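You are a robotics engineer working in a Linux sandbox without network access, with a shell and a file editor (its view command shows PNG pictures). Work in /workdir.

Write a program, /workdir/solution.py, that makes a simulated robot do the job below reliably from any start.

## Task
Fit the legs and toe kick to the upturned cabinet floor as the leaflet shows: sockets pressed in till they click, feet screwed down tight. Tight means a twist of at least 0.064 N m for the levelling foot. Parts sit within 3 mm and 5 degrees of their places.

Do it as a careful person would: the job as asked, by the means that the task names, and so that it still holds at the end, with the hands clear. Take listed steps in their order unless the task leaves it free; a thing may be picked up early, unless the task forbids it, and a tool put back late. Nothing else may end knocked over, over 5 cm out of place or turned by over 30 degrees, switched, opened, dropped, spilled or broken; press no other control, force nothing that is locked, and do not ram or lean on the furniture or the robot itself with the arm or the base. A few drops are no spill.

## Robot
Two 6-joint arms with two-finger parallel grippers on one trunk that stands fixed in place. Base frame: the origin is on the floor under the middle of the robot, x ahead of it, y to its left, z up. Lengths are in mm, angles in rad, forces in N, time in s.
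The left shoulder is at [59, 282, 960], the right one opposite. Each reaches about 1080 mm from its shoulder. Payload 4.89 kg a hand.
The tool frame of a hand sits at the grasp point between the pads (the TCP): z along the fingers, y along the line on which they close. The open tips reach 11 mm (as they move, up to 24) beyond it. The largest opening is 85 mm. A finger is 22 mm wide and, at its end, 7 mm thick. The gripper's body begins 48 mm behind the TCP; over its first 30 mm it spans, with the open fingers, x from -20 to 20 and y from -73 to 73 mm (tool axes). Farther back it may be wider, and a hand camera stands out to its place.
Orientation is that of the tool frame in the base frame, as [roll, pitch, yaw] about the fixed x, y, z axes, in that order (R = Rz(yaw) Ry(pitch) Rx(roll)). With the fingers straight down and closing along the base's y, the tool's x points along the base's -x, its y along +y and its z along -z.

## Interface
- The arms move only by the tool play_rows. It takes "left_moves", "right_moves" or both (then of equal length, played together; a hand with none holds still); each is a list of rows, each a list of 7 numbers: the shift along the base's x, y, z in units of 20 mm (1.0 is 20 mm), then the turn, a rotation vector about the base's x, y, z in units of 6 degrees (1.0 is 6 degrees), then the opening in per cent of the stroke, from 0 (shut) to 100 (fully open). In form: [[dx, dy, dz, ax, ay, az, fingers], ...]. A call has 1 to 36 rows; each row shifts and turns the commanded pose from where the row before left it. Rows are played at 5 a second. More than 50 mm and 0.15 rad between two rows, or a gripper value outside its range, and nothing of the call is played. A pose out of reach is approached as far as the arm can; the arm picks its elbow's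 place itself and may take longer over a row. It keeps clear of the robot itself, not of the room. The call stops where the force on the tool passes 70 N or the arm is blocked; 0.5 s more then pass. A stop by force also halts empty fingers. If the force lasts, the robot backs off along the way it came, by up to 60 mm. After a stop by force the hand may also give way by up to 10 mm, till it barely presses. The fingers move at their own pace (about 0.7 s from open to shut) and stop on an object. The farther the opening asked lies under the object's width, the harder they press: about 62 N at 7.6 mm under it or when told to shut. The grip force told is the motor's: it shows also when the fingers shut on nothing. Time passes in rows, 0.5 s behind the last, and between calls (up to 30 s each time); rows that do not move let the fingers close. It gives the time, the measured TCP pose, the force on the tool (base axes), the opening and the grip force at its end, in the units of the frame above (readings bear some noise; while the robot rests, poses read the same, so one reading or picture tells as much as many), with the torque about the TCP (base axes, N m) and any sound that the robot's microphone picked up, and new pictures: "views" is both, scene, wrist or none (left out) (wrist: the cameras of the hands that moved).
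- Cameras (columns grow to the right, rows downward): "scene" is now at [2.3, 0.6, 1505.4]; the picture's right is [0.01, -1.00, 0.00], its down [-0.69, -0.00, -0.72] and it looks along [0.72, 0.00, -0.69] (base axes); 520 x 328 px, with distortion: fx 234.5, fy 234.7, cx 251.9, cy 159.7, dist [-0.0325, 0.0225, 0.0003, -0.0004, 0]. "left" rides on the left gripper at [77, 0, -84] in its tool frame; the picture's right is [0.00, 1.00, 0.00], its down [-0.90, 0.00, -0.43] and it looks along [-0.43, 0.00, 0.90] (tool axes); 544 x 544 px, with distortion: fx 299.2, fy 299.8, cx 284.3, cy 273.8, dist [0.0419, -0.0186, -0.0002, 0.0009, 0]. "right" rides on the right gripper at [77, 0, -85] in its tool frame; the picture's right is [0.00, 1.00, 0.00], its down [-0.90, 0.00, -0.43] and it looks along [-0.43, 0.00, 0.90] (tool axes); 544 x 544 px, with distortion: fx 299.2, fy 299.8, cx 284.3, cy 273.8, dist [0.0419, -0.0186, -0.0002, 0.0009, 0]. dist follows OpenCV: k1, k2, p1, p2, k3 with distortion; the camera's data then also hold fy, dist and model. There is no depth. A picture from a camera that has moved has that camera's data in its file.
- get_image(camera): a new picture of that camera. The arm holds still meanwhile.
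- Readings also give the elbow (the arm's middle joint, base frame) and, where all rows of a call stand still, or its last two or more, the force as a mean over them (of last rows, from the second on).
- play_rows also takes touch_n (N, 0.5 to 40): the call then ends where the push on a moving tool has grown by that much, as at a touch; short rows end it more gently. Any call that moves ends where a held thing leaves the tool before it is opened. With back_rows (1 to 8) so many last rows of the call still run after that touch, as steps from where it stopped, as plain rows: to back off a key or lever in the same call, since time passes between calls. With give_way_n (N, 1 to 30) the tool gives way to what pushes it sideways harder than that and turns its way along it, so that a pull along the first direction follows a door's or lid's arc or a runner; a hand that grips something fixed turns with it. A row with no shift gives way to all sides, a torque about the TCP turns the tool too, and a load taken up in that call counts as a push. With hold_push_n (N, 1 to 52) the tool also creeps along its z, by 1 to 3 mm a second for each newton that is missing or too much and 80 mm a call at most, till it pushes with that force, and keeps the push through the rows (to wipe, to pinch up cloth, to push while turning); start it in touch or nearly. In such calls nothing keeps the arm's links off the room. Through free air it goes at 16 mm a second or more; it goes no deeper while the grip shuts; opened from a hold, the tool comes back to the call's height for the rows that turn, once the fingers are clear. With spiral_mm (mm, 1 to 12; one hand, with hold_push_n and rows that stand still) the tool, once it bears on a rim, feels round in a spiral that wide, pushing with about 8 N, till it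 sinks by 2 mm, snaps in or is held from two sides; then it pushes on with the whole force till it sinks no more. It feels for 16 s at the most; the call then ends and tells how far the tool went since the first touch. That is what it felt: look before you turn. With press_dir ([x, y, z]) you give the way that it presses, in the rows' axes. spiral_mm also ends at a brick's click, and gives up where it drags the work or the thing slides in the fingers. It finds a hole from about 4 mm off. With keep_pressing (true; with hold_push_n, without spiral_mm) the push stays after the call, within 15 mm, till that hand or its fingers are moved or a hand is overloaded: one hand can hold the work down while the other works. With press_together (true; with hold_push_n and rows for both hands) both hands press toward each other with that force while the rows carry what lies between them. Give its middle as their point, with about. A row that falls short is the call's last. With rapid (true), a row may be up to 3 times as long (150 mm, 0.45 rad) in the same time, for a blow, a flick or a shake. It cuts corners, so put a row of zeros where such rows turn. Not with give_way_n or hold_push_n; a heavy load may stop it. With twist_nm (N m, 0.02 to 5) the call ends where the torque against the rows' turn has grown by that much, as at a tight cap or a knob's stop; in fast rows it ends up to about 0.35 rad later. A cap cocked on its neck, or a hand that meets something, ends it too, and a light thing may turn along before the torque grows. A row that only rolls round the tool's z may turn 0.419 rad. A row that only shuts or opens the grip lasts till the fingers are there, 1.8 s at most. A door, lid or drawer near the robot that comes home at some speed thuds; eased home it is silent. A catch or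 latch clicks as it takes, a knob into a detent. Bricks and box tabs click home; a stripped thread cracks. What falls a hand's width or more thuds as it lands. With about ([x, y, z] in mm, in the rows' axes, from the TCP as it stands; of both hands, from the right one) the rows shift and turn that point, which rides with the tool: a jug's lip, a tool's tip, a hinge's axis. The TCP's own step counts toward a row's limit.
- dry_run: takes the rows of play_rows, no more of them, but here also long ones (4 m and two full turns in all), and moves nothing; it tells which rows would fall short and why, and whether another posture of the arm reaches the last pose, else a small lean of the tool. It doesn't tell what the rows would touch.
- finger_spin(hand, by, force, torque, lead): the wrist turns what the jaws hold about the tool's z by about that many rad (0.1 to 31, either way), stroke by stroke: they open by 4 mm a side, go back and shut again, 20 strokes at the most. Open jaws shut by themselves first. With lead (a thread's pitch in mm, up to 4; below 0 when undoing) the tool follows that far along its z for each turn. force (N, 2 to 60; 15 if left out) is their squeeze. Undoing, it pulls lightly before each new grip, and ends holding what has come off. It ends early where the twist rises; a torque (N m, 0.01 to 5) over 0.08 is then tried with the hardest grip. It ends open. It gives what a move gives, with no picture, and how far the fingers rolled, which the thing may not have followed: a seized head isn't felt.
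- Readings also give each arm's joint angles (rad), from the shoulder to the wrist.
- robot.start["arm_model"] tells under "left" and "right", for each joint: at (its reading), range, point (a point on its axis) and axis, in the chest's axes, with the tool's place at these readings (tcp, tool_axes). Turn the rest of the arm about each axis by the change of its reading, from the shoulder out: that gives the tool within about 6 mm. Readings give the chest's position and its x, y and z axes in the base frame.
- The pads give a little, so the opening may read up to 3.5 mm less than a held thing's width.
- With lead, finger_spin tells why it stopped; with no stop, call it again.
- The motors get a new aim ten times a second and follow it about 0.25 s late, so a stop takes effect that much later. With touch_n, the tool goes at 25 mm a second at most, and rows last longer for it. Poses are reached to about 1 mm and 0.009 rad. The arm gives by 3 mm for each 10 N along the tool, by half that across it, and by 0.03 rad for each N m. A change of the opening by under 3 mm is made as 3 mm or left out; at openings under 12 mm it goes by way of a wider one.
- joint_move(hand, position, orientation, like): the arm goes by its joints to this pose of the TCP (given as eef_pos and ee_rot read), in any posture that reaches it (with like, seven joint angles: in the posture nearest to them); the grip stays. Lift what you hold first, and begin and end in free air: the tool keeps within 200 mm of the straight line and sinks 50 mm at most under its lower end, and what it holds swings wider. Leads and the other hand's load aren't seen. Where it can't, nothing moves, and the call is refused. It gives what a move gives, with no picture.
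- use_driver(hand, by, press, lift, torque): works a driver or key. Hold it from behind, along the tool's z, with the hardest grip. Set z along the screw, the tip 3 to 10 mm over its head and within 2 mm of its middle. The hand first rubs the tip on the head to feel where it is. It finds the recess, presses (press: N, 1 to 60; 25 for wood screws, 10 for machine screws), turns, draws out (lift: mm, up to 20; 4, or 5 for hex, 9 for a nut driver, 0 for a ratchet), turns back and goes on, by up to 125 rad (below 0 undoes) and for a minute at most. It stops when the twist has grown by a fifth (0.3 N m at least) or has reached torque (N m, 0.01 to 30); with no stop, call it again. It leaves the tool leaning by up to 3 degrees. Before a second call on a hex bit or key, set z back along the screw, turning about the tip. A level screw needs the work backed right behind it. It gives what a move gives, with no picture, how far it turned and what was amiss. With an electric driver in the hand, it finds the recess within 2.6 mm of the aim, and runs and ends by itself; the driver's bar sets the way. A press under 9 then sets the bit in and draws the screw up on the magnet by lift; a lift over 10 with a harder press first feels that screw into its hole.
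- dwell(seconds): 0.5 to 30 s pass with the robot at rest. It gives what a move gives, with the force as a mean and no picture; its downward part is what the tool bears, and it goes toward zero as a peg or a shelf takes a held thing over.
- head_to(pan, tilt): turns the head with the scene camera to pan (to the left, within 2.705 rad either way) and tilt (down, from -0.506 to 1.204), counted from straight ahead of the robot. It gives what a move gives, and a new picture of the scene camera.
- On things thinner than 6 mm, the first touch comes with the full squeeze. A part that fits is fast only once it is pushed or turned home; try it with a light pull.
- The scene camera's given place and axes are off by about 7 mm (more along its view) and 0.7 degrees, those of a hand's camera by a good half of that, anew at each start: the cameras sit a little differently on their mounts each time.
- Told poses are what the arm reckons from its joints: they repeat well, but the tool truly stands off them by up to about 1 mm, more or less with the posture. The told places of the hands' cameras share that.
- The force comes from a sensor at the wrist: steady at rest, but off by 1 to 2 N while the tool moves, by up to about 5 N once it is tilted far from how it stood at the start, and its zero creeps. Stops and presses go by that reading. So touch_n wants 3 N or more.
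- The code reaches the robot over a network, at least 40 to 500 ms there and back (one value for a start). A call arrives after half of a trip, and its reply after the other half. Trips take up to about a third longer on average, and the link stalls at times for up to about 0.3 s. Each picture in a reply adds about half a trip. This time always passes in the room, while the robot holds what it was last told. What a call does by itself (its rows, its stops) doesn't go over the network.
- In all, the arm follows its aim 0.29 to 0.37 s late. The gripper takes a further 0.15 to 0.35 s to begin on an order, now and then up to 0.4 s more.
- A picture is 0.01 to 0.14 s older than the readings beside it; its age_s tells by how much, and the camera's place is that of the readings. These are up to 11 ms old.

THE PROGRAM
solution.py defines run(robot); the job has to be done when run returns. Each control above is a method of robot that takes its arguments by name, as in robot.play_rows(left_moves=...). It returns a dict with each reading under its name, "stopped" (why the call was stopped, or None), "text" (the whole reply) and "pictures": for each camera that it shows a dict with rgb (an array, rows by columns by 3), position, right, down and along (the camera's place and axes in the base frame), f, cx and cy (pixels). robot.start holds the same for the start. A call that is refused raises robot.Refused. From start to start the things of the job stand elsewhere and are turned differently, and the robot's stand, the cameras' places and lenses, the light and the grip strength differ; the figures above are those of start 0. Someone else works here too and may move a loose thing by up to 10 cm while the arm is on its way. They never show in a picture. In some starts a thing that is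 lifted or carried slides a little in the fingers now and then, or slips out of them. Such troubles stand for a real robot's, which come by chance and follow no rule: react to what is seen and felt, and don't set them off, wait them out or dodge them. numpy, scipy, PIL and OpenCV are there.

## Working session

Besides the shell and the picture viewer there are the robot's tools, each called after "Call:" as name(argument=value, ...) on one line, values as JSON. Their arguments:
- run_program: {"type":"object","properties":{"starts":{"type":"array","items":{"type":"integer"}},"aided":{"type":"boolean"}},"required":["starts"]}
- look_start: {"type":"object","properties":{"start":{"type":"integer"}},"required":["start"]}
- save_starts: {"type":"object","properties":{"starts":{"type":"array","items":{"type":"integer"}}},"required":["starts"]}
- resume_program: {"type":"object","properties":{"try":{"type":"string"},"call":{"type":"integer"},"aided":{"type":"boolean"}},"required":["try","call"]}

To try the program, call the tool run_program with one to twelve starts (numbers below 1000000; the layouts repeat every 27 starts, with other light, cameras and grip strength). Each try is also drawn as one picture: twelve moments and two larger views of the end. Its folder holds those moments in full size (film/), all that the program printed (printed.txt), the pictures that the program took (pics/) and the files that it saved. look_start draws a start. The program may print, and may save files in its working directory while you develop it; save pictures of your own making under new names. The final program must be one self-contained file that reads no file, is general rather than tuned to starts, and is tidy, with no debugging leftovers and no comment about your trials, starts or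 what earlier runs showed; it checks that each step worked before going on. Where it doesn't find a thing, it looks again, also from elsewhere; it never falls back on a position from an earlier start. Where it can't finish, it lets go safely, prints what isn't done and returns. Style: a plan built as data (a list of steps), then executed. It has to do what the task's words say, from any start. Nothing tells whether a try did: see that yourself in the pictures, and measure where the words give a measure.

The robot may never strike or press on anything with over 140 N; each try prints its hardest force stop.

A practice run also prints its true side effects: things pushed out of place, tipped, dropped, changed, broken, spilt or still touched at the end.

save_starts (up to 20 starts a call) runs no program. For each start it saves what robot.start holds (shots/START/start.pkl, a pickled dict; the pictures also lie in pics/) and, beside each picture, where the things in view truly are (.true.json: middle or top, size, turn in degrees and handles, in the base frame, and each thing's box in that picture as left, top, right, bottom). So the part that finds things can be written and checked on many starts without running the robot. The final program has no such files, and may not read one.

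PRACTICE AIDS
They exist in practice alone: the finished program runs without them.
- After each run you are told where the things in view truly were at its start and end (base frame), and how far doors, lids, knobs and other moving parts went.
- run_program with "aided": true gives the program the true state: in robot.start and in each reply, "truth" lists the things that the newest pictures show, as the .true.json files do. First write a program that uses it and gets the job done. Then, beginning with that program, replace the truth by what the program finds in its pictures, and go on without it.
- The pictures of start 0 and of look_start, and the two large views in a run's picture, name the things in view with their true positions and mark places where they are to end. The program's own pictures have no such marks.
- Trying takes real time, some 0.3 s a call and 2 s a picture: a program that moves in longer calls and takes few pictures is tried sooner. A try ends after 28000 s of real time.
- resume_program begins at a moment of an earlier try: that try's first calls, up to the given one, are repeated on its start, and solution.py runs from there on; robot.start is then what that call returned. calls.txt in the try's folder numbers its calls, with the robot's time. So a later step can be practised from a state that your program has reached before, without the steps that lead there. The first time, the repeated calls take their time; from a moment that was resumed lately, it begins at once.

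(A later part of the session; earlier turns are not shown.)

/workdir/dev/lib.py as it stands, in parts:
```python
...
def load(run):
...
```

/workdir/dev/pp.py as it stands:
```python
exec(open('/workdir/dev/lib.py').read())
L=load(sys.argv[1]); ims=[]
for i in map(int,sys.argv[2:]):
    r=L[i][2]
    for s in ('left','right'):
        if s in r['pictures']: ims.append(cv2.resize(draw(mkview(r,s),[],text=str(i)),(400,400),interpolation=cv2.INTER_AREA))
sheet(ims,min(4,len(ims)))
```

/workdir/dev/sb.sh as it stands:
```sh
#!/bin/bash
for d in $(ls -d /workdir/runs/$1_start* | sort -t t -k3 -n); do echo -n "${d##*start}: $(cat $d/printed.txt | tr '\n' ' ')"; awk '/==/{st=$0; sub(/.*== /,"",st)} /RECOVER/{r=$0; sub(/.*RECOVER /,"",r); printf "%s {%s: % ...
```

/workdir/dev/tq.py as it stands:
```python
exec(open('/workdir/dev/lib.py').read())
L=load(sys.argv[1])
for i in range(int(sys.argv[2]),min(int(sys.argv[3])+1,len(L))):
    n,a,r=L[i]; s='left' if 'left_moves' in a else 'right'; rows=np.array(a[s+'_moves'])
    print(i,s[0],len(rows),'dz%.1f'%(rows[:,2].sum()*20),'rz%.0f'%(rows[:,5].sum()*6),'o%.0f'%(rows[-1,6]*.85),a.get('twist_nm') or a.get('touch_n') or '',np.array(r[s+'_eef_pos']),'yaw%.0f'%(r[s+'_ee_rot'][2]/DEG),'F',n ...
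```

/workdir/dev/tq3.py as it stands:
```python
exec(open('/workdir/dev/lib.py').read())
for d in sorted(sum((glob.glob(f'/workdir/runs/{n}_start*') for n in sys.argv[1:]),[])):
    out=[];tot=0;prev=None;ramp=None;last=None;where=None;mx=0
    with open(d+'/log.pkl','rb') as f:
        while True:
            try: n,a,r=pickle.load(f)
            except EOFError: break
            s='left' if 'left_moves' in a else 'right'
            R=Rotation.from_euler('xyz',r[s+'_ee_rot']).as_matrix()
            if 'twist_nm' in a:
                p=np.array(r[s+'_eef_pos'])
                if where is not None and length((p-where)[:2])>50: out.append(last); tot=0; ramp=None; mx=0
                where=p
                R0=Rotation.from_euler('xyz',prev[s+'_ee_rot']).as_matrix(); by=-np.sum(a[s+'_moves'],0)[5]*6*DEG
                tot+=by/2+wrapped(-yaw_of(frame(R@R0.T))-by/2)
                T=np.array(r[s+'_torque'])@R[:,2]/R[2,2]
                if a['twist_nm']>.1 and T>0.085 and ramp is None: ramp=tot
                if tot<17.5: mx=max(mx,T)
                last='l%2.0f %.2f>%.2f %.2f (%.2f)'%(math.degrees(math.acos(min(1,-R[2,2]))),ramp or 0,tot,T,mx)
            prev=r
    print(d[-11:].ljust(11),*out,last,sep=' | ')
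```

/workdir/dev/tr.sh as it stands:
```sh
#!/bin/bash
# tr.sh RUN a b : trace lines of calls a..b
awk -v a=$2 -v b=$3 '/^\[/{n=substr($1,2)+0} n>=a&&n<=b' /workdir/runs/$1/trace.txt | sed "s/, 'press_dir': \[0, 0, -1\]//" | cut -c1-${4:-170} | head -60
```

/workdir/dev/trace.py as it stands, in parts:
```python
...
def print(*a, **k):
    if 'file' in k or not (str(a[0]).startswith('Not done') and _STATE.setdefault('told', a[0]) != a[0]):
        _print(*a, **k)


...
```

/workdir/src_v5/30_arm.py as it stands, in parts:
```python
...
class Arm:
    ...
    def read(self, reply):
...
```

Call:
run_program(starts=[110,112,113,118,120,121,123,124,129,131,132,134])

```text
start 110: the program ran to its end; ended at 1100 s after 369 calls; force stops 0; side effects: none; picture: runs/021_start110/film.png
truly, at the start (base frame, mm): toe kick board middle [775.0, 381.0, 801.0], turned 180.0 degrees; cabinet leg middle [845.0, -207.0, 792.0], turned 5.0 degrees; cabinet leg middle [830.0, -340.0, 793.0], turned -90.0 degrees; cabinet leg middle [997.0, -297.0, 756.0], turned -100.0 degrees; cabinet leg middle [905.0, -381.0, 793.0], turned 52.0 degrees; toe kick clip middle [846.0, 215.0, 766.0], turned -111.0 degrees; toe kick clip middle [877.0, 282.0, 766.0], turned 80.0 degrees; leg socket middle [660.0, 205.0, 770.0], turned -90.0 degrees; levelling foot middle [640.0, -214.0, 768.0], turned -166.0 degrees; leg socket middle [616.0, 296.0, 770.0], turned 3.0 degrees; levelling foot middle [605.0, -385.0, 768.0], turned 111.0 degrees; leg socket middle [974.0, 292.0, 760.0], turned 120.0 degrees; levelling foot middle [777.0, -221.0, 768.0], turned -59.0 degrees; leg socket middle [728.0, 316.0, 770.0], turned -4.0 degrees; levelling foot middle [766.0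, -369.0, 768.0], turned 5.0 degrees; cabinet floor panel middle [775.0, -20.0, 759.0], turned -90.0 degrees
truly, at the end (base frame, mm): toe kick board middle [716.0, -22.0, 820.0], turned -90.0 degrees; cabinet leg middle [871.0, 85.0, 821.0], turned 27.0 degrees; cabinet leg middle [871.0, -125.0, 821.0], turned -93.0 degrees; cabinet leg middle [756.0, -126.0, 821.0], turned -151.0 degrees; cabinet leg middle [756.0, 85.0, 821.0], turned 87.0 degrees; toe kick clip middle [750.0, -126.0, 815.0], turned -89.0 degrees; toe kick clip middle [749.0, 84.0, 815.0], turned -90.0 degrees; leg socket middle [871.0, -125.0, 778.0], turned -90.0 degrees; levelling foot middle [871.0, 85.0, 866.0], turned -171.0 degrees; leg socket middle [871.0, 84.0, 778.0], turned -90.0 degrees; levelling foot middle [871.0, -125.0, 866.0], turned 104.0 degrees; levelling foot middle [756.0, -126.0, 866.0], turned -63.0 degrees; levelling foot middle [756.0, 85.0, 866.0], turned -2.0 degrees; cabinet face frame middle [382.0, 892.0, 834.0], turned -177.0 degrees; cabinet hinge middle [682.0, 792.0, 835.0], turned 179.0 degrees; cabinet hinge carton middle [720.0, 830.0, 832.0], turned 180.0 degrees

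start 112: the program ran to its end; ended at 1162 s after 371 calls; force stops 0; side effects: none; picture: runs/021_start112/film.png
truly, at the start (base frame, mm): toe kick board middle [775.0, 331.0, 801.0], turned 180.0 degrees; cabinet leg middle [992.0, -468.0, 756.0], turned -89.0 degrees; cabinet leg middle [830.0, -390.0, 793.0], turned -90.0 degrees; cabinet leg middle [733.0, -489.0, 793.0], turned 160.0 degrees; cabinet leg middle [799.0, -466.0, 793.0], turned 172.0 degrees; toe kick clip middle [945.0, 256.0, 766.0], turned -81.0 degrees; toe kick clip middle [861.0, 393.0, 762.0], turned -19.0 degrees; leg socket middle [660.0, 155.0, 770.0], turned -90.0 degrees; levelling foot middle [634.0, -312.0, 768.0], turned -66.0 degrees; leg socket middle [660.0, 250.0, 770.0], turned -90.0 degrees; levelling foot middle [615.0, -473.0, 768.0], turned 95.0 degrees; leg socket middle [826.0, 139.0, 769.0], turned -26.0 degrees; levelling foot middle [780.0, -313.0, 768.0], turned 175.0 degrees; leg socket middle [750.0, 250.0, 770.0], turned -90.0 degrees; levelling foot middle [775.0, -392.0, 768.0], turned -177.0 degrees; cabinet floor panel middle [775.0, -70.0, 759.0], turned -90.0 degrees
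truly, at the end (base frame, mm): toe kick board middle [718.0, -70.0, 820.0], turned -90.0 degrees; cabinet leg middle [756.0, -174.0, 821.0], turned -92.0 degrees; cabinet leg middle [757.0, 35.0, 821.0], turned -93.0 degrees; cabinet leg middle [873.0, 35.0, 821.0], turned -153.0 degrees; cabinet leg middle [871.0, -175.0, 821.0], turned 146.0 degrees; toe kick clip middle [750.0, -174.0, 815.0], turned -90.0 degrees; toe kick clip middle [751.0, 35.0, 815.0], turned -90.0 degrees; leg socket middle [871.0, -175.0, 778.0], turned -90.0 degrees; levelling foot middle [871.0, -174.0, 866.0], turned -63.0 degrees; leg socket middle [756.0, -174.0, 778.0], turned -90.0 degrees; levelling foot middle [873.0, 35.0, 866.0], turned 127.0 degrees; leg socket middle [872.0, 35.0, 778.0], turned -90.0 degrees; levelling foot middle [756.0, -174.0, 866.0], turned 173.0 degrees; levelling foot middle [757.0, 35.0, 866.0], turned -178.0 degrees; cabinet face frame middle [382.0, 842.0, 834.0], turned -177.0 degrees; cabinet hinge middle [682.0, 742.0, 835.0], turned 179.0 degrees

start 113: the program ran to its end; ended at 1194 s after 377 calls; force stops 0; side effects: none; picture: runs/021_start113/film.png
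truly, at the start (base frame, mm): toe kick board middle [825.0, 331.0, 801.0], turned 180.0 degrees; cabinet leg middle [1090.0, -432.0, 756.0], turned -94.0 degrees; cabinet leg middle [886.0, -429.0, 793.0], turned -36.0 degrees; cabinet leg middle [944.0, -263.0, 792.0], turned -10.0 degrees; cabinet leg middle [740.0, -390.0, 793.0], turned 179.0 degrees; toe kick clip middle [957.0, 148.0, 766.0], turned -136.0 degrees; toe kick clip middle [943.0, 278.0, 766.0], turned -95.0 degrees; leg socket middle [710.0, 155.0, 770.0], turned -90.0 degrees; levelling foot middle [670.0, -303.0, 768.0], turned 93.0 degrees; leg socket middle [727.0, 246.0, 770.0], turned -171.0 degrees; levelling foot middle [684.0, -459.0, 768.0], turned -143.0 degrees; leg socket middle [800.0, 155.0, 770.0], turned -90.0 degrees; levelling foot middle [820.0, -463.0, 768.0], turned 92.0 degrees; leg socket middle [815.0, 240.0, 770.0], turned 44.0 degrees; levelling foot middle [818.0, -302.0, 768.0], turned -152.0 degrees; cabinet floor panel middle [825.0, -70.0, 759.0], turned -90.0 degrees
truly, at the end (base frame, mm): toe kick board middle [765.0, -71.0, 820.0], turned -90.0 degrees; cabinet leg middle [805.0, -175.0, 821.0], turned -33.0 degrees; cabinet leg middle [920.0, -175.0, 821.0], turned -33.0 degrees; cabinet leg middle [803.0, 34.0, 821.0], turned -31.0 degrees; cabinet leg middle [918.0, 35.0, 821.0], turned -153.0 degrees; toe kick clip middle [798.0, -175.0, 815.0], turned -90.0 degrees; toe kick clip middle [797.0, 34.0, 815.0], turned -90.0 degrees; leg socket middle [920.0, -175.0, 778.0], turned -90.0 degrees; levelling foot middle [918.0, 35.0, 866.0], turned 88.0 degrees; levelling foot middle [920.0, -175.0, 866.0], turned -144.0 degrees; leg socket middle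 [918.0, 35.0, 778.0], turned -90.0 degrees; levelling foot middle [803.0, 34.0, 866.0], turned 91.0 degrees; levelling foot middle [805.0, -175.0, 866.0], turned -163.0 degrees; cabinet face frame middle [432.0, 842.0, 834.0], turned -177.0 degrees; cabinet hinge middle [732.0, 742.0, 835.0], turned 179.0 degrees; cabinet hinge carton middle [770.0, 780.0, 832.0], turned 180.0 degrees

start 118: the program ran to its end; ended at 1096 s after 372 calls; force stops 0; side effects: none; picture: runs/021_start118/film.png
truly, at the start (base frame, mm): toe kick board middle [775.0, 431.0, 801.0], turned 180.0 degrees; cabinet leg middle [770.0, -308.0, 793.0], turned -99.0 degrees; cabinet leg middle [830.0, -290.0, 793.0], turned -90.0 degrees; cabinet leg middle [1019.0, -263.0, 756.0], turned 87.0 degrees; cabinet leg middle [804.0, -378.0, 793.0], turned 25.0 degrees; toe kick clip middle [839.0, 246.0, 766.0], turned -88.0 degrees; toe kick clip middle [872.0, 332.0, 766.0], turned -33.0 degrees; leg socket middle [660.0, 255.0, 770.0], turned -90.0 degrees; levelling foot middle [696.0, -223.0, 768.0], turned -1.0 degrees; leg socket middle [660.0, 350.0, 770.0], turned -90.0 degrees; levelling foot middle [613.0, -227.0, 768.0], turned -22.0 degrees; leg socket middle [750.0, 255.0, 770.0], turned -90.0 degrees; levelling foot middle [709.0, -382.0, 768.0], turned -71.0 degrees; leg socket middle [750.0, 350.0, 770.0], turned -90.0 degrees; levelling foot middle [884.0, -381.0, 768.0], turned -147.0 degrees; cabinet floor panel middle [775.0, 30.0, 759.0], turned -90.0 degrees
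truly, at the end (base frame, mm): toe kick board middle [714.0, 30.0, 820.0], turned -90.0 degrees; cabinet leg middle [870.0, 135.0, 821.0], turned -33.0 degrees; cabinet leg middle [755.0, 135.0, 821.0], turned -93.0 degrees; cabinet leg middle [755.0, -75.0, 821.0], turned 88.0 degrees; cabinet leg middle [870.0, -74.0, 821.0], turned 27.0 degrees; toe kick clip middle [747.0, -75.0, 815.0], turned -90.0 degrees; toe kick clip middle [747.0, 135.0, 815.0], turned -91.0 degrees; leg socket middle [870.0, -74.0, 778.0], turned -90.0 degrees; levelling foot middle [870.0, 135.0, 866.0], turned -2.0 degrees; leg socket middle [870.0, 135.0, 778.0], turned -90.0 degrees; levelling foot middle [755.0, -75.0, 866.0], turned -21.0 degrees; levelling foot middle [870.0, -74.0, 866.0], turned -69.0 degrees; levelling foot middle [755.0, 135.0, 866.0], turned -145.0 degrees; cabinet face frame middle [383.0, 942.0, 834.0], turned -177.0 degrees; cabinet hinge carton middle [720.0, 880.0, 832.0], turned 180.0 degrees; cabinet hinge middle [760.0, 843.0, 835.0], turned -176.0 degrees

start 120: the program ran to its end; ended at 1079 s after 360 calls; force stops 0; side effects: none; picture: runs/021_start120/film.png
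truly, at the start (base frame, mm): toe kick board middle [825.0, 331.0, 801.0], turned -180.0 degrees; cabinet leg middle [712.0, -364.0, 793.0], turned 31.0 degrees; cabinet leg middle [843.0, -413.0, 793.0], turned 13.0 degrees; cabinet leg middle [931.0, -256.0, 792.0], turned 164.0 degrees; cabinet leg middle [971.0, -444.0, 793.0], turned -103.0 degrees; toe kick clip middle [892.0, 148.0, 766.0], turned -33.0 degrees; toe kick clip middle [924.0, 232.0, 766.0], turned 144.0 degrees; leg socket middle [684.0, 144.0, 770.0], turned 164.0 degrees; levelling foot middle [679.0, -472.0, 768.0], turned 8.0 degrees; leg socket middle [667.0, 254.0, 769.0], turned 55.0 degrees; levelling foot middle [756.0, -480.0, 768.0], turned 48.0 degrees; leg socket middle [1011.0, 256.0, 760.0], turned -86.0 degrees; levelling foot middle [817.0, -268.0, 768.0], turned 49.0 degrees; leg socket middle [800.0, 250.0, 770.0], turned -90.0 degrees; levelling foot middle [659.0, -288.0, 768.0], turned 71.0 degrees; cabinet floor panel middle [825.0, -70.0, 759.0], turned -90.0 degrees
truly, at the end (base frame, mm): toe kick board middle [765.0, -71.0, 820.0], turned -90.0 degrees; cabinet leg middle [918.0, -174.0, 821.0], turned 27.0 degrees; cabinet leg middle [918.0, 36.0, 821.0], turned 28.0 degrees; cabinet leg middle [804.0, -174.0, 821.0], turned 149.0 degrees; cabinet leg middle [803.0, 35.0, 821.0], turned -90.0 degrees; toe kick clip middle [797.0, -174.0, 815.0], turned -90.0 degrees; toe kick clip middle [797.0, 35.0, 815.0], turned -90.0 degrees; leg socket middle [918.0, -174.0, 778.0], turned 90.0 degrees; levelling foot middle [918.0, -174.0, 866.0], turned 11.0 degrees; leg socket middle [803.0, -175.0, 778.0], turned 90.0 degrees; levelling foot middle [803.0, 35.0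, 866.0], turned 48.0 degrees; levelling foot middle [804.0, -174.0, 866.0], turned 43.0 degrees; leg socket middle [918.0, 35.0, 778.0], turned -90.0 degrees; levelling foot middle [918.0, 36.0, 866.0], turned 63.0 degrees; cabinet face frame middle [432.0, 843.0, 834.0], turned -177.0 degrees; cabinet hinge middle [732.0, 742.0, 835.0], turned 179.0 degrees

start 121: the program ran to its end; ended at 1137 s after 365 calls; force stops 0; side effects: none; picture: runs/021_start121/film.png
truly, at the start (base frame, mm): toe kick board middle [825.0, 381.0, 801.0], turned 180.0 degrees; cabinet leg middle [1079.0, -357.0, 756.0], turned -95.0 degrees; cabinet leg middle [880.0, -340.0, 793.0], turned -90.0 degrees; cabinet leg middle [915.0, -408.0, 793.0], turned 103.0 degrees; cabinet leg middle [654.0, -346.0, 793.0], turned 99.0 degrees; toe kick clip middle [764.0, 434.0, 762.0], turned -91.0 degrees; toe kick clip middle [962.0, 300.0, 766.0], turned -144.0 degrees; leg socket middle [751.0, 207.0, 769.0], turned -96.0 degrees; levelling foot middle [749.0, -438.0, 768.0], turned -178.0 degrees; leg socket middle [867.0, 194.0, 769.0], turned -102.0 degrees; levelling foot middle [713.0, -252.0, 768.0], turned 136.0 degrees; leg socket middle [710.0, 300.0, 770.0], turned -52.0 degrees; levelling foot middle [799.0, -321.0, 768.0], turned -48.0 degrees; leg socket middle [800.0, 300.0, 770.0], turned -90.0 degrees; levelling foot middle [924.0, -196.0, 768.0], turned 1.0 degrees; cabinet floor panel middle [825.0, -20.0, 759.0], turned -90.0 degrees
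truly, at the end (base frame, mm): toe kick board middle [766.0, -20.0, 820.0], turned -90.0 degrees; cabinet leg middle [805.0, -125.0, 821.0], turned -33.0 degrees; cabinet leg middle [920.0, -125.0, 821.0], turned -93.0 degrees; cabinet leg middle [805.0, 84.0, 821.0], turned 147.0 degrees; cabinet leg middle [920.0, 85.0, 821.0], turned 87.0 degrees; toe kick clip middle [798.0, 84.0, 815.0], turned -90.0 degrees; toe kick clip middle [798.0, -126.0, 815.0], turned -90.0 degrees; leg socket middle [805.0, -126.0, 778.0], turned -90.0 degrees; levelling foot middle [920.0, -125.0, 866.0], turned -151.0 degrees; leg socket middle [920.0, 85.0, 778.0], turned -90.0 degrees; levelling foot middle [920.0, 85.0, 866.0], turned 136.0 degrees; leg socket middle [920.0, -125.0, 778.0], turned -90.0 degrees; levelling foot middle [805.0, 85.0, 866.0], turned -49.0 degrees; levelling foot middle [805.0, -125.0, 866.0], turned -2.0 degrees; cabinet face frame middle [432.0, 892.0, 834.0], turned -177.0 degrees; cabinet hinge middle [732.0, 792.0, 835.0], turned 179.0 degrees

start 123: the program ran to its end; ended at 1104 s after 351 calls; force stops 0; side effects: none; picture: runs/021_start123/film.png
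truly, at the start (base frame, mm): toe kick board middle [775.0, 331.0, 801.0], turned 180.0 degrees; cabinet leg middle [679.0, -460.0, 793.0], turned 160.0 degrees; cabinet leg middle [824.0, -425.0, 793.0], turned 145.0 degrees; cabinet leg middle [1020.0, -392.0, 756.0], turned -89.0 degrees; cabinet leg middle [882.0, -489.0, 793.0], turned -172.0 degrees; toe kick clip middle [852.0, 174.0, 766.0], turned -29.0 degrees; toe kick clip middle [950.0, 248.0, 766.0], turned -29.0 degrees; leg socket middle [610.0, 159.0, 769.0], turned 59.0 degrees; levelling foot middle [655.0, -300.0, 768.0], turned -90.0 degrees; leg socket middle [650.0, 276.0, 770.0], turned -7.0 degrees; levelling foot middle [655.0, -390.0, 768.0], turned -90.0 degrees; leg socket middle [735.0, 157.0, 770.0], turned 156.0 degrees; levelling foot middle [752.0, -299.0, 768.0], turned 133.0 degrees; leg socket middle [750.0, 250.0, 770.0], turned -90.0 degrees; levelling foot middle [740.0, -390.0, 768.0], turned -90.0 degrees; cabinet floor panel middle [775.0, -70.0, 759.0], turned -90.0 degrees
truly, at the end (base frame, mm): toe kick board middle [716.0, -70.0, 820.0], turned -90.0 degrees; cabinet leg middle [870.0, 34.0, 821.0], turned -153.0 degrees; cabinet leg middle [869.0, -175.0, 821.0], turned 146.0 degrees; cabinet leg middle [755.0, -175.0, 821.0], turned -33.0 degrees; cabinet leg middle [755.0, 34.0, 821.0], turned -151.0 degrees; toe kick clip middle [748.0, -175.0, 815.0], turned -90.0 degrees; toe kick clip middle [749.0, 34.0, 815.0], turned -90.0 degrees; leg socket middle [754.0, -175.0, 778.0], turned 90.0 degrees; levelling foot middle [870.0, 34.0, 866.0], turned -57.0 degrees; leg socket middle [870.0, 34.0, 778.0], turned -90.0 degrees; levelling foot middle [869.0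, -175.0, 866.0], turned -96.0 degrees; leg socket middle [869.0, -175.0, 778.0], turned 90.0 degrees; levelling foot middle [755.0, 34.0, 866.0], turned 135.0 degrees; levelling foot middle [755.0, -175.0, 866.0], turned -100.0 degrees; cabinet face frame middle [382.0, 842.0, 834.0], turned -177.0 degrees; cabinet hinge middle [682.0, 742.0, 835.0], turned 179.0 degrees

start 124: the program ran to its end; ended at 1196 s after 366 calls; force stops 0; side effects: none; picture: runs/021_start124/film.png
truly, at the start (base frame, mm): toe kick board middle [825.0, 381.0, 801.0], turned -180.0 degrees; cabinet leg middle [798.0, -241.0, 793.0], turned -103.0 degrees; cabinet leg middle [880.0, -340.0, 793.0], turned -90.0 degrees; cabinet leg middle [682.0, -336.0, 793.0], turned 108.0 degrees; cabinet leg middle [848.0, -424.0, 793.0], turned 134.0 degrees; toe kick clip middle [798.0, 434.0, 763.0], turned -87.0 degrees; toe kick clip middle [980.0, 293.0, 766.0], turned 91.0 degrees; leg socket middle [680.0, 177.0, 769.0], turned -72.0 degrees; levelling foot middle [728.0, -424.0, 768.0], turned -163.0 degrees; leg socket middle [710.0, 300.0, 770.0], turned -90.0 degrees; levelling foot middle [656.0, -415.0, 768.0], turned -179.0 degrees; leg socket middle [894.0, 180.0, 769.0], turned 149.0 degrees; levelling foot middle [995.0, -350.0, 768.0], turned -107.0 degrees; leg socket middle [823.0, 275.0, 770.0], turned -9.0 degrees; levelling foot middle [961.0, -431.0, 768.0], turned -167.0 degrees; cabinet floor panel middle [825.0, -20.0, 759.0], turned -90.0 degrees
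truly, at the end (base frame, mm): toe kick board middle [767.0, -19.0, 820.0], turned -90.0 degrees; cabinet leg middle [920.0, -124.0, 821.0], turned -93.0 degrees; cabinet leg middle [806.0, -123.0, 821.0], turned -92.0 degrees; cabinet leg middle [921.0, 86.0, 821.0], turned 147.0 degrees; cabinet leg middle [806.0, 86.0, 821.0], turned 147.0 degrees; toe kick clip middle [799.0, -123.0, 815.0], turned -90.0 degrees; toe kick clip middle [800.0, 86.0, 815.0], turned -90.0 degrees; leg socket middle [920.0, -124.0, 778.0], turned 90.0 degrees; levelling foot middle [921.0, 86.0, 866.0], turned -137.0 degrees; levelling foot middle [920.0, -124.0, 866.0], turned -157.0 degrees; leg socket middle [921.0, 86.0, 778.0], turned 90.0 degrees; levelling foot middle [806.0, -123.0, 866.0], turned -109.0 degrees; levelling foot middle [806.0, 86.0, 866.0], turned -173.0 degrees; cabinet face frame middle [432.0, 893.0, 834.0], turned -177.0 degrees; cabinet hinge middle [732.0, 792.0, 835.0], turned 179.0 degrees; cabinet hinge carton middle [770.0, 830.0, 832.0], turned -180.0 degrees

start 129: the program ran to its end; ended at 1112 s after 329 calls; force stops 2, the hardest at 70 N; side effects: none; picture: runs/021_start129/film.png
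truly, at the start (base frame, mm): toe kick board middle [775.0, 381.0, 801.0], turned 180.0 degrees; cabinet leg middle [674.0, -398.0, 793.0], turned 70.0 degrees; cabinet leg middle [830.0, -340.0, 793.0], turned -90.0 degrees; cabinet leg middle [874.0, -214.0, 792.0], turned 49.0 degrees; cabinet leg middle [915.0, -395.0, 793.0], turned 146.0 degrees; toe kick clip middle [767.0, 438.0, 762.0], turned 71.0 degrees; toe kick clip middle [935.0, 289.0, 766.0], turned 151.0 degrees; leg socket middle [869.0, 200.0, 769.0], turned -7.0 degrees; levelling foot middle [604.0, -254.0, 768.0], turned -70.0 degrees; leg socket middle [615.0, 239.0, 770.0], turned -20.0 degrees; levelling foot middle [605.0, -420.0, 768.0], turned -122.0 degrees; leg socket middle [766.0, 208.0, 770.0], turned 131.0 degrees; levelling foot middle [846.0, -417.0, 768.0], turned -1.0 degrees; leg socket middle [750.0, 300.0, 770.0], turned -90.0 degrees; levelling foot middle [745.0, -438.0, 768.0], turned 125.0 degrees; cabinet floor panel middle [775.0, -20.0, 759.0], turned -90.0 degrees
truly, at the end (base frame, mm): toe kick board middle [715.0, -20.0, 820.0], turned -90.0 degrees; cabinet leg middle [870.0, 84.0, 821.0], turned 87.0 degrees; cabinet leg middle [869.0, -125.0, 821.0], turned -94.0 degrees; cabinet leg middle [754.0, -125.0, 821.0], turned 87.0 degrees; cabinet leg middle [755.0, 85.0, 821.0], turned 147.0 degrees; toe kick clip middle [748.0, 84.0, 815.0], turned -90.0 degrees; toe kick clip middle [748.0, -125.0, 815.0], turned -90.0 degrees; leg socket middle [870.0, 84.0, 778.0], turned -90.0 degrees; levelling foot middle [870.0, 84.0, 866.0], turned -69.0 degrees; leg socket middle [869.0, -125.0, 778.0], turned -90.0 degrees; levelling foot middle [869.0, -125.0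, 866.0], turned -127.0 degrees; levelling foot middle [754.0, -125.0, 866.0], turned -5.0 degrees; levelling foot middle [755.0, 85.0, 866.0], turned 121.0 degrees; cabinet face frame middle [382.0, 892.0, 834.0], turned -177.0 degrees; cabinet hinge middle [682.0, 792.0, 835.0], turned 179.0 degrees; cabinet hinge carton middle [720.0, 830.0, 832.0], turned 180.0 degrees

start 131: the program ran to its end; ended at 1095 s after 350 calls; force stops 0; side effects: none; picture: runs/021_start131/film.png
truly, at the start (base frame, mm): toe kick board middle [775.0, 381.0, 801.0], turned 180.0 degrees; cabinet leg middle [1010.0, -417.0, 756.0], turned -93.0 degrees; cabinet leg middle [793.0, -290.0, 793.0], turned 173.0 degrees; cabinet leg middle [793.0, -392.0, 793.0], turned -37.0 degrees; cabinet leg middle [627.0, -404.0, 793.0], turned 45.0 degrees; toe kick clip middle [962.0, 296.0, 763.0], turned -158.0 degrees; toe kick clip middle [865.0, 314.0, 766.0], turned 18.0 degrees; leg socket middle [638.0, 187.0, 770.0], turned -33.0 degrees; levelling foot middle [655.0, -250.0, 768.0], turned -90.0 degrees; leg socket middle [672.0, 294.0, 770.0], turned -21.0 degrees; levelling foot middle [655.0, -340.0, 768.0], turned -90.0 degrees; leg socket middle [750.0, 205.0, 770.0], turned -90.0 degrees; levelling foot middle [711.0, -413.0, 768.0], turned 50.0 degrees; leg socket middle [768.0, 327.0, 770.0], turned -2.0 degrees; levelling foot middle [893.0, -421.0, 768.0], turned 92.0 degrees; cabinet floor panel middle [775.0, -20.0, 759.0], turned -90.0 degrees
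truly, at the end (base frame, mm): toe kick board middle [717.0, -21.0, 820.0], turned -90.0 degrees; cabinet leg middle [756.0, -125.0, 821.0], turned -32.0 degrees; cabinet leg middle [871.0, 84.0, 821.0], turned -153.0 degrees; cabinet leg middle [871.0, -125.0, 821.0], turned -33.0 degrees; cabinet leg middle [756.0, 84.0, 821.0], turned 27.0 degrees; toe kick clip middle [750.0, 84.0, 815.0], turned -90.0 degrees; toe kick clip middle [750.0, -126.0, 815.0], turned -90.0 degrees; leg socket middle [871.0, -125.0, 778.0], turned -90.0 degrees; levelling foot middle [871.0, 84.0, 866.0], turned -93.0 degrees; levelling foot middle [871.0, -125.0, 866.0], turned -98.0 degrees; leg socket middle [871.0, 84.0, 778.0], turned -90.0 degrees; levelling foot middle [756.0, 84.0, 866.0], turned 50.0 degrees; levelling foot middle [756.0, -125.0, 866.0], turned 92.0 degrees; cabinet face frame middle [382.0, 892.0, 834.0], turned -177.0 degrees; cabinet hinge middle [682.0, 792.0, 835.0], turned 179.0 degrees; cabinet hinge carton middle [720.0, 830.0, 832.0], turned 180.0 degrees

start 132: the program ran to its end; ended at 1177 s after 373 calls; force stops 0; side effects: none; picture: runs/021_start132/film.png
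truly, at the start (base frame, mm): toe kick board middle [775.0, 381.0, 801.0], turned 180.0 degrees; cabinet leg middle [740.0, -351.0, 793.0], turned 48.0 degrees; cabinet leg middle [830.0, -340.0, 793.0], turned -90.0 degrees; cabinet leg middle [776.0, -414.0, 793.0], turned -37.0 degrees; cabinet leg middle [993.0, -295.0, 756.0], turned 101.0 degrees; toe kick clip middle [880.0, 218.0, 766.0], turned 61.0 degrees; toe kick clip middle [973.0, 312.0, 762.0], turned -118.0 degrees; leg socket middle [660.0, 205.0, 770.0], turned -90.0 degrees; levelling foot middle [610.0, -240.0, 768.0], turned 91.0 degrees; leg socket middle [641.0, 283.0, 770.0], turned -29.0 degrees; levelling foot middle [602.0, -352.0, 768.0], turned 39.0 degrees; leg socket middle [750.0, 205.0, 770.0], turned -90.0 degrees; levelling foot middle [648.0, -430.0, 768.0], turned -78.0 degrees; leg socket middle [750.0, 300.0, 770.0], turned -90.0 degrees; levelling foot middle [850.0, -418.0, 768.0], turned -170.0 degrees; cabinet floor panel middle [775.0, -20.0, 759.0], turned -90.0 degrees
truly, at the end (base frame, mm): toe kick board middle [714.0, -20.0, 820.0], turned -90.0 degrees; cabinet leg middle [870.0, 84.0, 821.0], turned 87.0 degrees; cabinet leg middle [755.0, 84.0, 821.0], turned -93.0 degrees; cabinet leg middle [869.0, -125.0, 821.0], turned -34.0 degrees; cabinet leg middle [754.0, -126.0, 821.0], turned 27.0 degrees; toe kick clip middle [747.0, -125.0, 815.0], turned -92.0 degrees; toe kick clip middle [747.0, 85.0, 815.0], turned -90.0 degrees; leg socket middle [869.0, -125.0, 778.0], turned -90.0 degrees; levelling foot middle [869.0, 84.0, 866.0], turned 87.0 degrees; levelling foot middle [869.0, -125.0, 866.0], turned 41.0 degrees; leg socket middle [870.0,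 84.0, 778.0], turned -90.0 degrees; levelling foot middle [755.0, 84.0, 866.0], turned -84.0 degrees; levelling foot middle [754.0, -126.0, 866.0], turned -170.0 degrees; cabinet face frame middle [382.0, 892.0, 834.0], turned -177.0 degrees; cabinet hinge middle [682.0, 792.0, 835.0], turned 179.0 degrees; cabinet hinge carton middle [720.0, 830.0, 832.0], turned 180.0 degrees

start 134: the program ran to its end; ended at 1164 s after 413 calls; force stops 1, the hardest at 70 N; side effects: none; picture: runs/021_start134/film.png
truly, at the start (base frame, mm): toe kick board middle [775.0, 431.0, 801.0], turned 180.0 degrees; cabinet leg middle [635.0, -218.0, 793.0], turned 1.0 degrees; cabinet leg middle [830.0, -290.0, 793.0], turned -90.0 degrees; cabinet leg middle [771.0, -324.0, 793.0], turned -27.0 degrees; cabinet leg middle [1017.0, -229.0, 756.0], turned 103.0 degrees; toe kick clip middle [843.0, 257.0, 766.0], turned 107.0 degrees; toe kick clip middle [912.0, 366.0, 766.0], turned -12.0 degrees; leg socket middle [660.0, 255.0, 770.0], turned -90.0 degrees; levelling foot middle [771.0, -183.0, 768.0], turned 85.0 degrees; leg socket middle [660.0, 350.0, 770.0], turned -90.0 degrees; levelling foot middle [661.0, -332.0, 768.0], turned -177.0 degrees; leg socket middle [750.0, 255.0, 770.0], turned -90.0 degrees; levelling foot middle [901.0, -373.0, 768.0], turned 69.0 degrees; leg socket middle [750.0, 350.0, 770.0], turned -90.0 degrees; levelling foot middle [750.0, -259.0, 768.0], turned 92.0 degrees; cabinet floor panel middle [775.0, 30.0, 759.0], turned -90.0 degrees
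truly, at the end (base frame, mm): toe kick board middle [775.0, 431.0, 801.0], turned 180.0 degrees; cabinet leg middle [756.0, 134.0, 821.0], turned 30.0 degrees; cabinet leg middle [870.0, -75.0, 821.0], turned -90.0 degrees; cabinet leg middle [870.0, 134.0, 821.0], turned 30.0 degrees; toe kick clip middle [843.0, 257.0, 766.0], turned 107.0 degrees; toe kick clip middle [912.0, 366.0, 766.0], turned -12.0 degrees; leg socket middle [870.0, -75.0, 778.0], turned -90.0 degrees; levelling foot middle [771.0, -183.0, 768.0], turned 85.0 degrees; leg socket middle [755.0, 135.0, 778.0], turned -90.0 degrees; levelling foot middle [661.0, -332.0, 768.0], turned -177.0 degrees; leg socket middle [871.0, 134.0, 778.0], turned -90.0 degrees; levelling foot middle [901.0, -373.0, 768.0], turned 69.0 degrees; leg socket middle [755.0, -75.0, 778.0], turned -90.0 degrees; levelling foot middle [750.0, -259.0, 768.0], turned 92.0 degrees; cabinet face frame middle [383.0, 942.0, 834.0], turned -177.0 degrees; cabinet hinge carton middle [720.0, 880.0, 832.0], turned 180.0 degrees
aborted
```

```bash
cd /workdir; dev/sb.sh 021; python3 dev/tq3.py 021
```

```text
110: [86 insF(press in the front left socket) R [310 N(straig) 
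112: [66 {press in the front right socket: the panel has moved}  R 
113: R [151 insF(slide on the front right clip) [367 N(centre) 
118: [46 {press in the rear left socket: a socket slipped out of the fingers}  R [362 N(centre) 
120: [349 N(centre) 
121: R 
123: R 
124: [62 {press in the front right socket: the socket cannot be set down as it is held}  
129: [66 FORCE(press in the front right socket) [79 FORCE(press in the front left socket) 
131: R [131 {put in the front right leg: a leg is not where it was}  
132: [117 insF(put in the front left leg) R [157 {slide on the front right clip: the fingers did not close on the clip}  [362 N(centre) 
134: aborted [50 FORCE(press in the rear left socket) [75 {press in the front left socket: a socket slipped out of the fingers}  R [126 {put in the front left leg: a leg slipped out of the fingers}  [193 {put in the front right leg: no leg is in sight}  [237 {put in the front right leg: no leg is in sight}  [281 {put in the front right leg: no leg is in sight}  [325 {put in the front right leg: no leg is in sight}  [369 {put in the front right leg: no leg is in sight}  [413 {put in the front right leg: no leg is in sight}  
21_start110 | l 0 18.70>18.99 0.32 (0.03) | l 0 18.79>18.92 0.15 (0.03) | l 1 18.70>19.00 0.20 (0.03) | l 5 18.70>18.92 0.22 (0.03)
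21_start112 | l 1 18.70>19.00 0.30 (0.03) | l 0 18.74>18.94 0.35 (0.03) | l 0 18.79>19.02 0.22 (0.03) | l 5 18.70>18.90 0.19 (0.06)
21_start113 | l 1 18.79>18.99 0.26 (0.02) | l 5 18.70>18.94 0.14 (0.03) | l 0 18.84>18.99 0.27 (0.00) | l20 18.70>18.92 0.19 (0.04)
21_start118 | l 0 18.69>18.99 0.29 (0.02) | l 5 18.75>19.04 0.40 (0.03) | l 1 18.70>18.99 0.30 (0.01) | l 1 18.69>18.88 0.18 (0.01)
21_start120 | l 1 18.90>19.04 0.25 (0.02) | l 5 18.80>18.93 0.16 (0.00) | l 1 18.70>19.04 0.35 (0.02) | l25 6.03>18.98 0.25 (0.13)
21_start121 | l 0 18.70>19.00 0.19 (0.03) | l10 4.02>18.93 0.18 (0.12) | l 0 18.70>18.99 0.18 (0.04) | l15 3.75>18.93 0.17 (0.11)
21_start123 | l 0 18.70>18.99 0.21 (0.05) | l 0 18.70>18.92 0.29 (0.03) | l 0 18.70>18.99 0.26 (0.04) | l 5 18.74>18.93 0.14 (0.05)
21_start124 | l 0 18.80>18.99 0.23 (0.03) | l10 18.80>18.94 0.20 (0.04) | l 0 18.80>19.00 0.20 (0.01) | l15 7.96>18.99 0.41 (0.10)
21_start129 | l 1 18.70>18.99 0.25 (0.03) | l 0 18.70>18.91 0.20 (0.04) | l 0 18.70>18.94 0.17 (0.04) | l 5 18.70>18.99 0.39 (0.04)
21_start131 | l 0 18.80>18.99 0.29 (0.03) | l 1 18.79>18.99 0.18 (0.03) | l 0 18.70>18.99 0.18 (0.03) | l 5 7.77>18.91 0.28 (0.09)
21_start132 | l 1 18.70>18.99 0.21 (0.02) | l 0 18.70>18.93 0.16 (0.02) | l 0 18.88>18.98 0.22 (0.01) | l 5 18.83>18.98 0.29 (0.00)
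21_start134 | None
```

View /workdir/runs/021_start134/film.png

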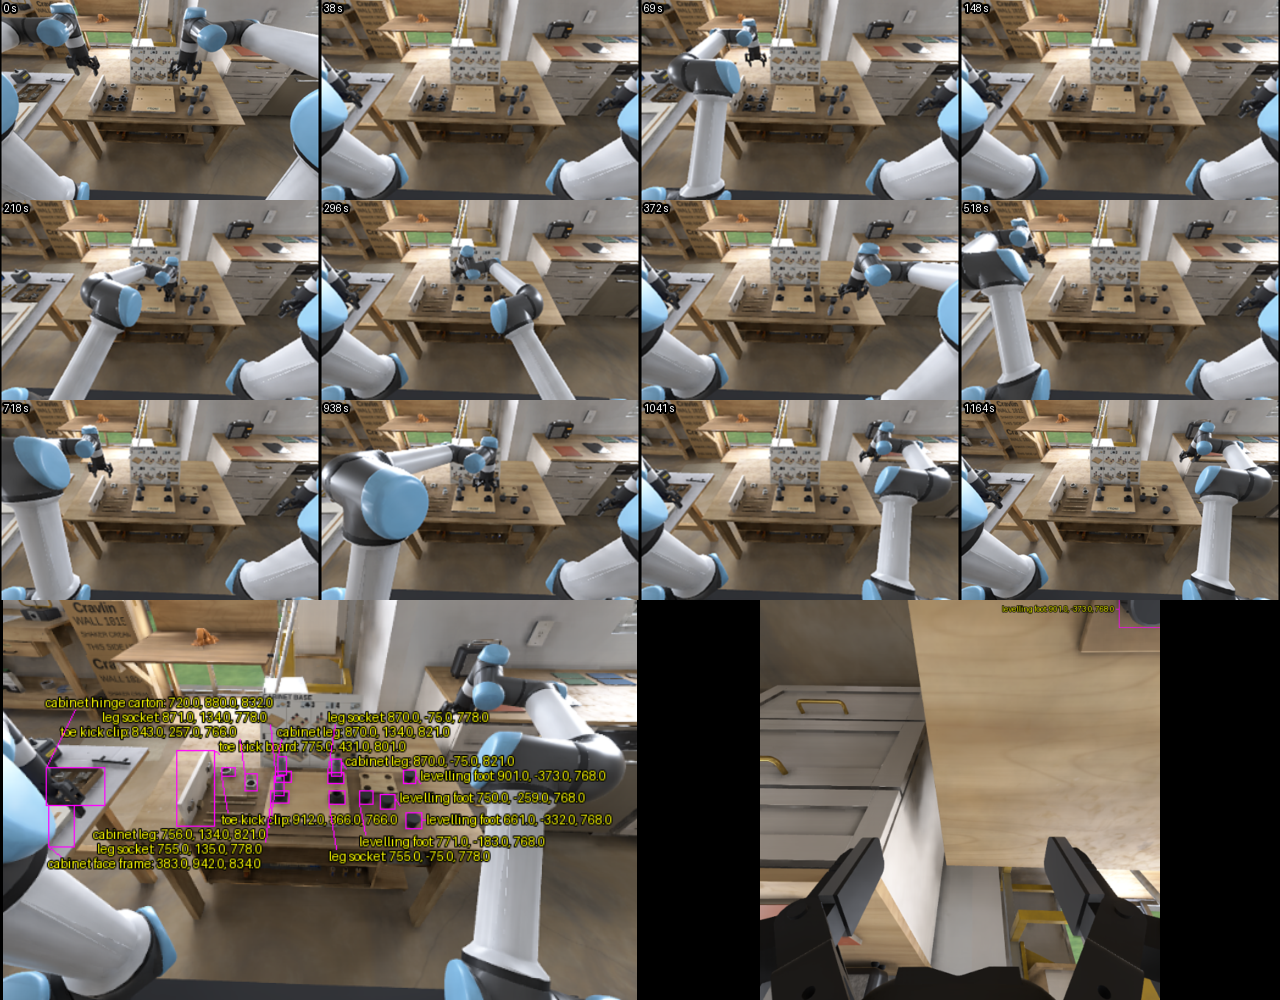

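```bash
cd /workdir; dev/tr.sh 021_start134 103 150 170 | cut -c1-230; python3 dev/tq.py 021_start134 119 127 | cut -c1-120;  python3 dev/pp.py 021_start134 $(seq 117 131)
```

```text
[103 304]     play 0 {'hold_push_n': 10} z 841.4 F [ 1.3 -1.3  9.1] Tz 0.06 w 31.2  
[105 307]   insert True [0.1 0.8 0.2] [ 0.2 -0.5  0. ]
[107 311]   track [ 0.4  0.3 -0.3] [-0.  0.  0.] merit 0.86 n 56
[107 311]   behold leg [-0.1  0.   0.6] [-0.  -0.   1.9] merit 0.80 local (94.8 105.0 11.1 y61.9 t0.0)
[107 311]   accepted
[107 311] == put in the rear right leg
[107 311]   pick right leg (830.7 -289.7 750.6 y-1.7 t0.3) lean 0 w 32.0 cost 1.1 
[108 316]   behold leg [-0.3  0.4  0. ] [0.1 0.3 3.1] merit 0.77 local (56.8 -318.9 -17.2 y1.6 t0.0)
[113 326]   lifted w 32.0
[114 329]   gauge [-0.2  0.4 -0.5] [-0.1  0.1 -1.1] merit 0.75
[114 329]   track [ 0.7  0.5 -0.1] [ 0. -0.  0.] merit 0.82 n 55
[115 331]   lined up lean 0 part (94.6 -104.7 10.5 y-0.0 t0.0)
[116 334]   lower short 0.7 F [ 0.2 -0.3  1.6] stopped in row 12 (r 
[116 334]   insert True [ 0.2 -0.1  0.7] [0.2 0.2 0.1]
[118 338]   track [-0.3  0.2  0.2] [-0. -0.  0.] merit 0.87 n 66
[118 338]   behold leg [ 0.  -0.2  1.4] [-0.   0.   4.8] merit 0.85 local (94.6 -104.9 11.9 y4.8 t0.0)
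[118 338]   accepted
[118 338] == put in the front left leg
[118 338]   pick right leg (975.5 -237.4 756.2 y30.8 t89.9) lean 10 w 25.5 cost 13.0 REST (-127.0 -21.4 16.0 y-150.0 t90.0)
[119 346]   behold leg [-0.4  0.1  0.9] [ 0.1  1.3 -0.1] merit 0.80 local (200.7 -267.2 -10.7 y31.2 t91.1)
[124 355]   lifted w 26.0
[125 357]     play 19 {} z 856.1 F [ 1.  -1.  -0.4] Tz 0.02 w 16.9 stopped in row 5 (right hand): the held thing left the tool; 
[126 358]   !! line_up Setback a leg slipped out of the fingers 
[126 358]   RECOVER a leg slipped out of the fingers
[126 358]   look_around [ 888. -254.  836.]
[130 368]   track [0.1 0.  0.3] [-0.   0.   0.1] merit 0.90 n 236
[130 368]   loose foot (771.4 -182.4 749.9 y-2.2 t0.3) 0.82; foot (750.1 -258.5 750.8 y5.1 t0.2) 0.83; foot (901.4 -372.7 750.5 y3.7 t0.3) 0.82; unexpl [[639.0, -215.0, 7
[130 368]   look_around [ 639. -215.  775.]
[134 379]   track [-0.3  0.   0.4] [ 0.   0.  -0.1] merit 0.83 n 530
[134 379]   loose foot (771.4 -182.4 749.9 y-2.2 t0.3) 0.82; foot (750.1 -258.5 750.8 y5.1 t0.2) 0.83; foot (661.3 -331.4 750.2 y1.3 t0.2) 0.81; leg (635.6 -217.5 750.9 y
[134 379]   pick left leg (635.6 -217.5 750.9 y31.7 t0.1) lean 0 w 32.0 cost 0.9 
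[136 394]   behold leg [-0.7 -1.7  0. ] [ 0.   0.1 -2. ] merit 0.82 local (-139.3 -250.0 -17.8 y29.9 t0.0)
[141 403]   lifted w 32.0
[142 408]   gauge [-0.2 -0.6 -0.2] [ 0.4 -0.1  1.5] merit 0.78
[142 408]   track [ 0.5 -2.4 -0.6] [0.  0.  0.2] merit 0.86 n 54
[143 411]   lined up lean 0 part (-20.1 104.9 10.5 y60.0 t0.0)
[144 413]   lower short 16.7 F [-0.4 -0.5  0.1] stopped in row 7 (le 
[145 415]     play 0 {'hold_push_n': 10} z 840.3 F [-2.9  0.5 10.1] Tz 0.01 w 32.0  
[146 416]   insert True [0.4 0.3 0.9] [-0.1 -0.3  0.1]
[148 420]   track [-0.4  0.4  0. ] [-0.   0.  -0.1] merit 0.90 n 101
[148 420]   behold leg [ 0.4 -0.4  0.9] [-0.  -0.  -0.9] merit 0.85 local (-19.7 104.6 11.4 y59.1 t0.0)
[148 420]   accepted
[148 420] == put in the front right leg
[148 420]   look_around [ 639. -215.  775.]
119 r 13 dz-66.9 rz15 o38  [ 966.8 -239.3  843.8] yaw-167 F [ 0.8 -0.7 -0.5] T [0.11 0.1  0.02] w 37.2 
120 r 3 dz-18.7 rz-0 o38  [ 971.6 -238.   825.6] yaw-167 F [ 0.6 -0.7 -0.3] T [0.09 0.09 0.02] w 37.2 
121 r 13 dz-49.9 rz0 o38 5 [ 978.9 -236.8  775.3] yaw-167 F [ 0.9 -0.8 -0.2] T [0.11 0.12 0.03] w 37.2 
122 r 3 dz0.0 rz0 o16  [ 978.9 -236.8  776.4] yaw-167 F [ 0.5 -1.   2.4] T [0.09 0.07 0.02] w 26.0 
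123 r 5 dz14.0 rz0 o16  [ 978.6 -236.6  789.1] yaw-167 F [ 0.9 -0.5 -0.9] T [0.07 0.14 0.01] w 26.0 
124 r 3 dz12.3 rz-0 o16  [ 979.4 -236.6  801.5] yaw-167 F [ 0.8 -1.1 -1. ] T [0.17 0.12 0.02] w 26.0 
125 r 22 dz28.7 rz17 o16  [ 850.  -262.8  856.1] yaw-167 F [ 1.  -1.  -0.4] T [0.15 0.17 0.02] w 16.9 row 5 
126 r 2 dz39.5 rz0 o16  [ 843.4 -264.2  895.5] yaw-167 F [ 0.6 -0.8 -0.6] T [0.12 0.08 0.  ] w 16.9 
127 r 7 dz69.5 rz-13 o85  [ 828.5 -324.5  964.9] yaw-180 F [ 0.8 -0.4 -0.6] T [ 0.06  0.12 -0.01] w 85.3 
```

View /workdir/v.png

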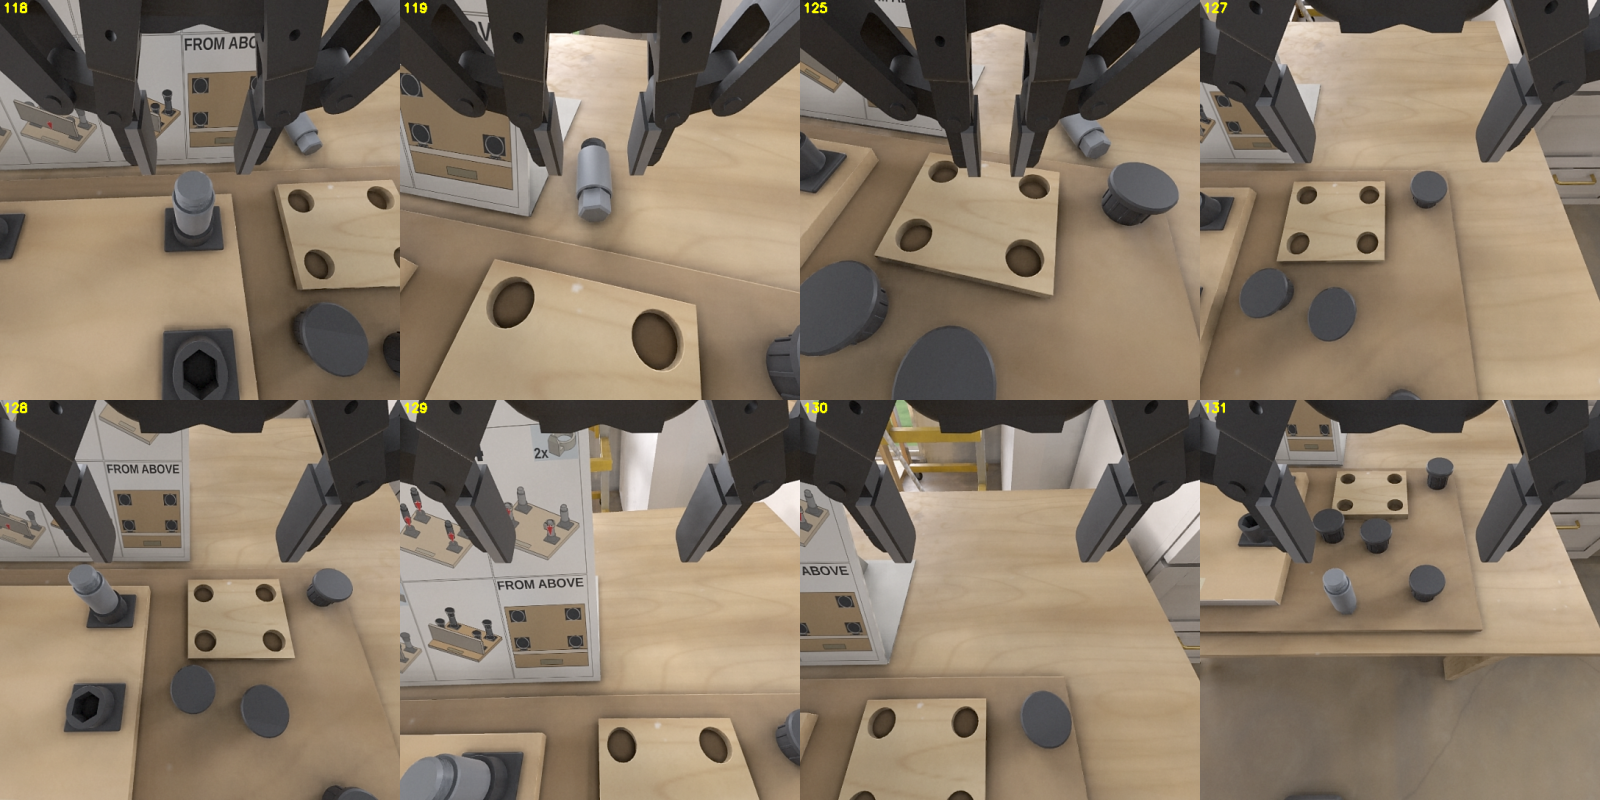

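```bash
cd /workdir; cat > /tmp/q.py <<'E'
exec(open('/workdir/dev/lib.py').read())
L=load('021_start134')
print([(i,r.get('heard')) for i,(n,a,r) in enumerate(L) if r.get('heard')])
for i in range(148,194):
    r=L[i][2]
    for s in ('left','right'):
        if s in r['pictures']: print(i,s[0],np.round(r[s+'_eef_pos'][:2]),end='; ')
E
python3 /tmp/q.py; grep -h "^\[12[0-9].*heard\|thud" runs/021_start134/trace.txt | head -3
```

```text
[(34, 'snap'), (50, 'snap'), (63, 'snap'), (89, 'snap'), (127, 'thud, thud')]
148 l [755. 134.]; 150 r [ 580. -284.]; 151 r [ 578. -145.]; 152 r [ 709. -145.]; 153 r [ 709. -285.]; 154 r [625. -41.]; 155 r [625.  98.]; 156 r [755.  98.]; 157 r [756. -41.]; 158 r [864. -41.]; 159 r [865.  98.]; 160 r [917.  54.]; 161 r [967. -53.]; 163 l [625. 218.]; 164 l [625. 359.]; 165 l [755. 358.]; 166 l [754. 218.]; 167 l [866. 219.]; 168 l [865. 358.]; 169 l [995. 358.]; 170 l [995. 218.]; 172 r [ 864. -301.]; 173 r [ 865. -162.]; 174 r [ 995. -161.]; 175 r [ 995. -302.]; 177 l [625. 438.]; 178 l [625. 578.]; 179 l [755. 579.]; 180 l [755. 438.]; 181 l [865. 438.]; 182 l [865. 579.]; 183 l [995. 578.]; 184 l [995. 438.]; 186 r [ 625. -522.]; 187 r [ 624. -382.]; 188 r [ 755. -382.]; 189 r [ 755. -522.]; 190 r [ 865. -522.]; 191 r [ 865. -381.]; 192 r [ 995. -382.]; 193 r [ 995. -522.]; 
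```

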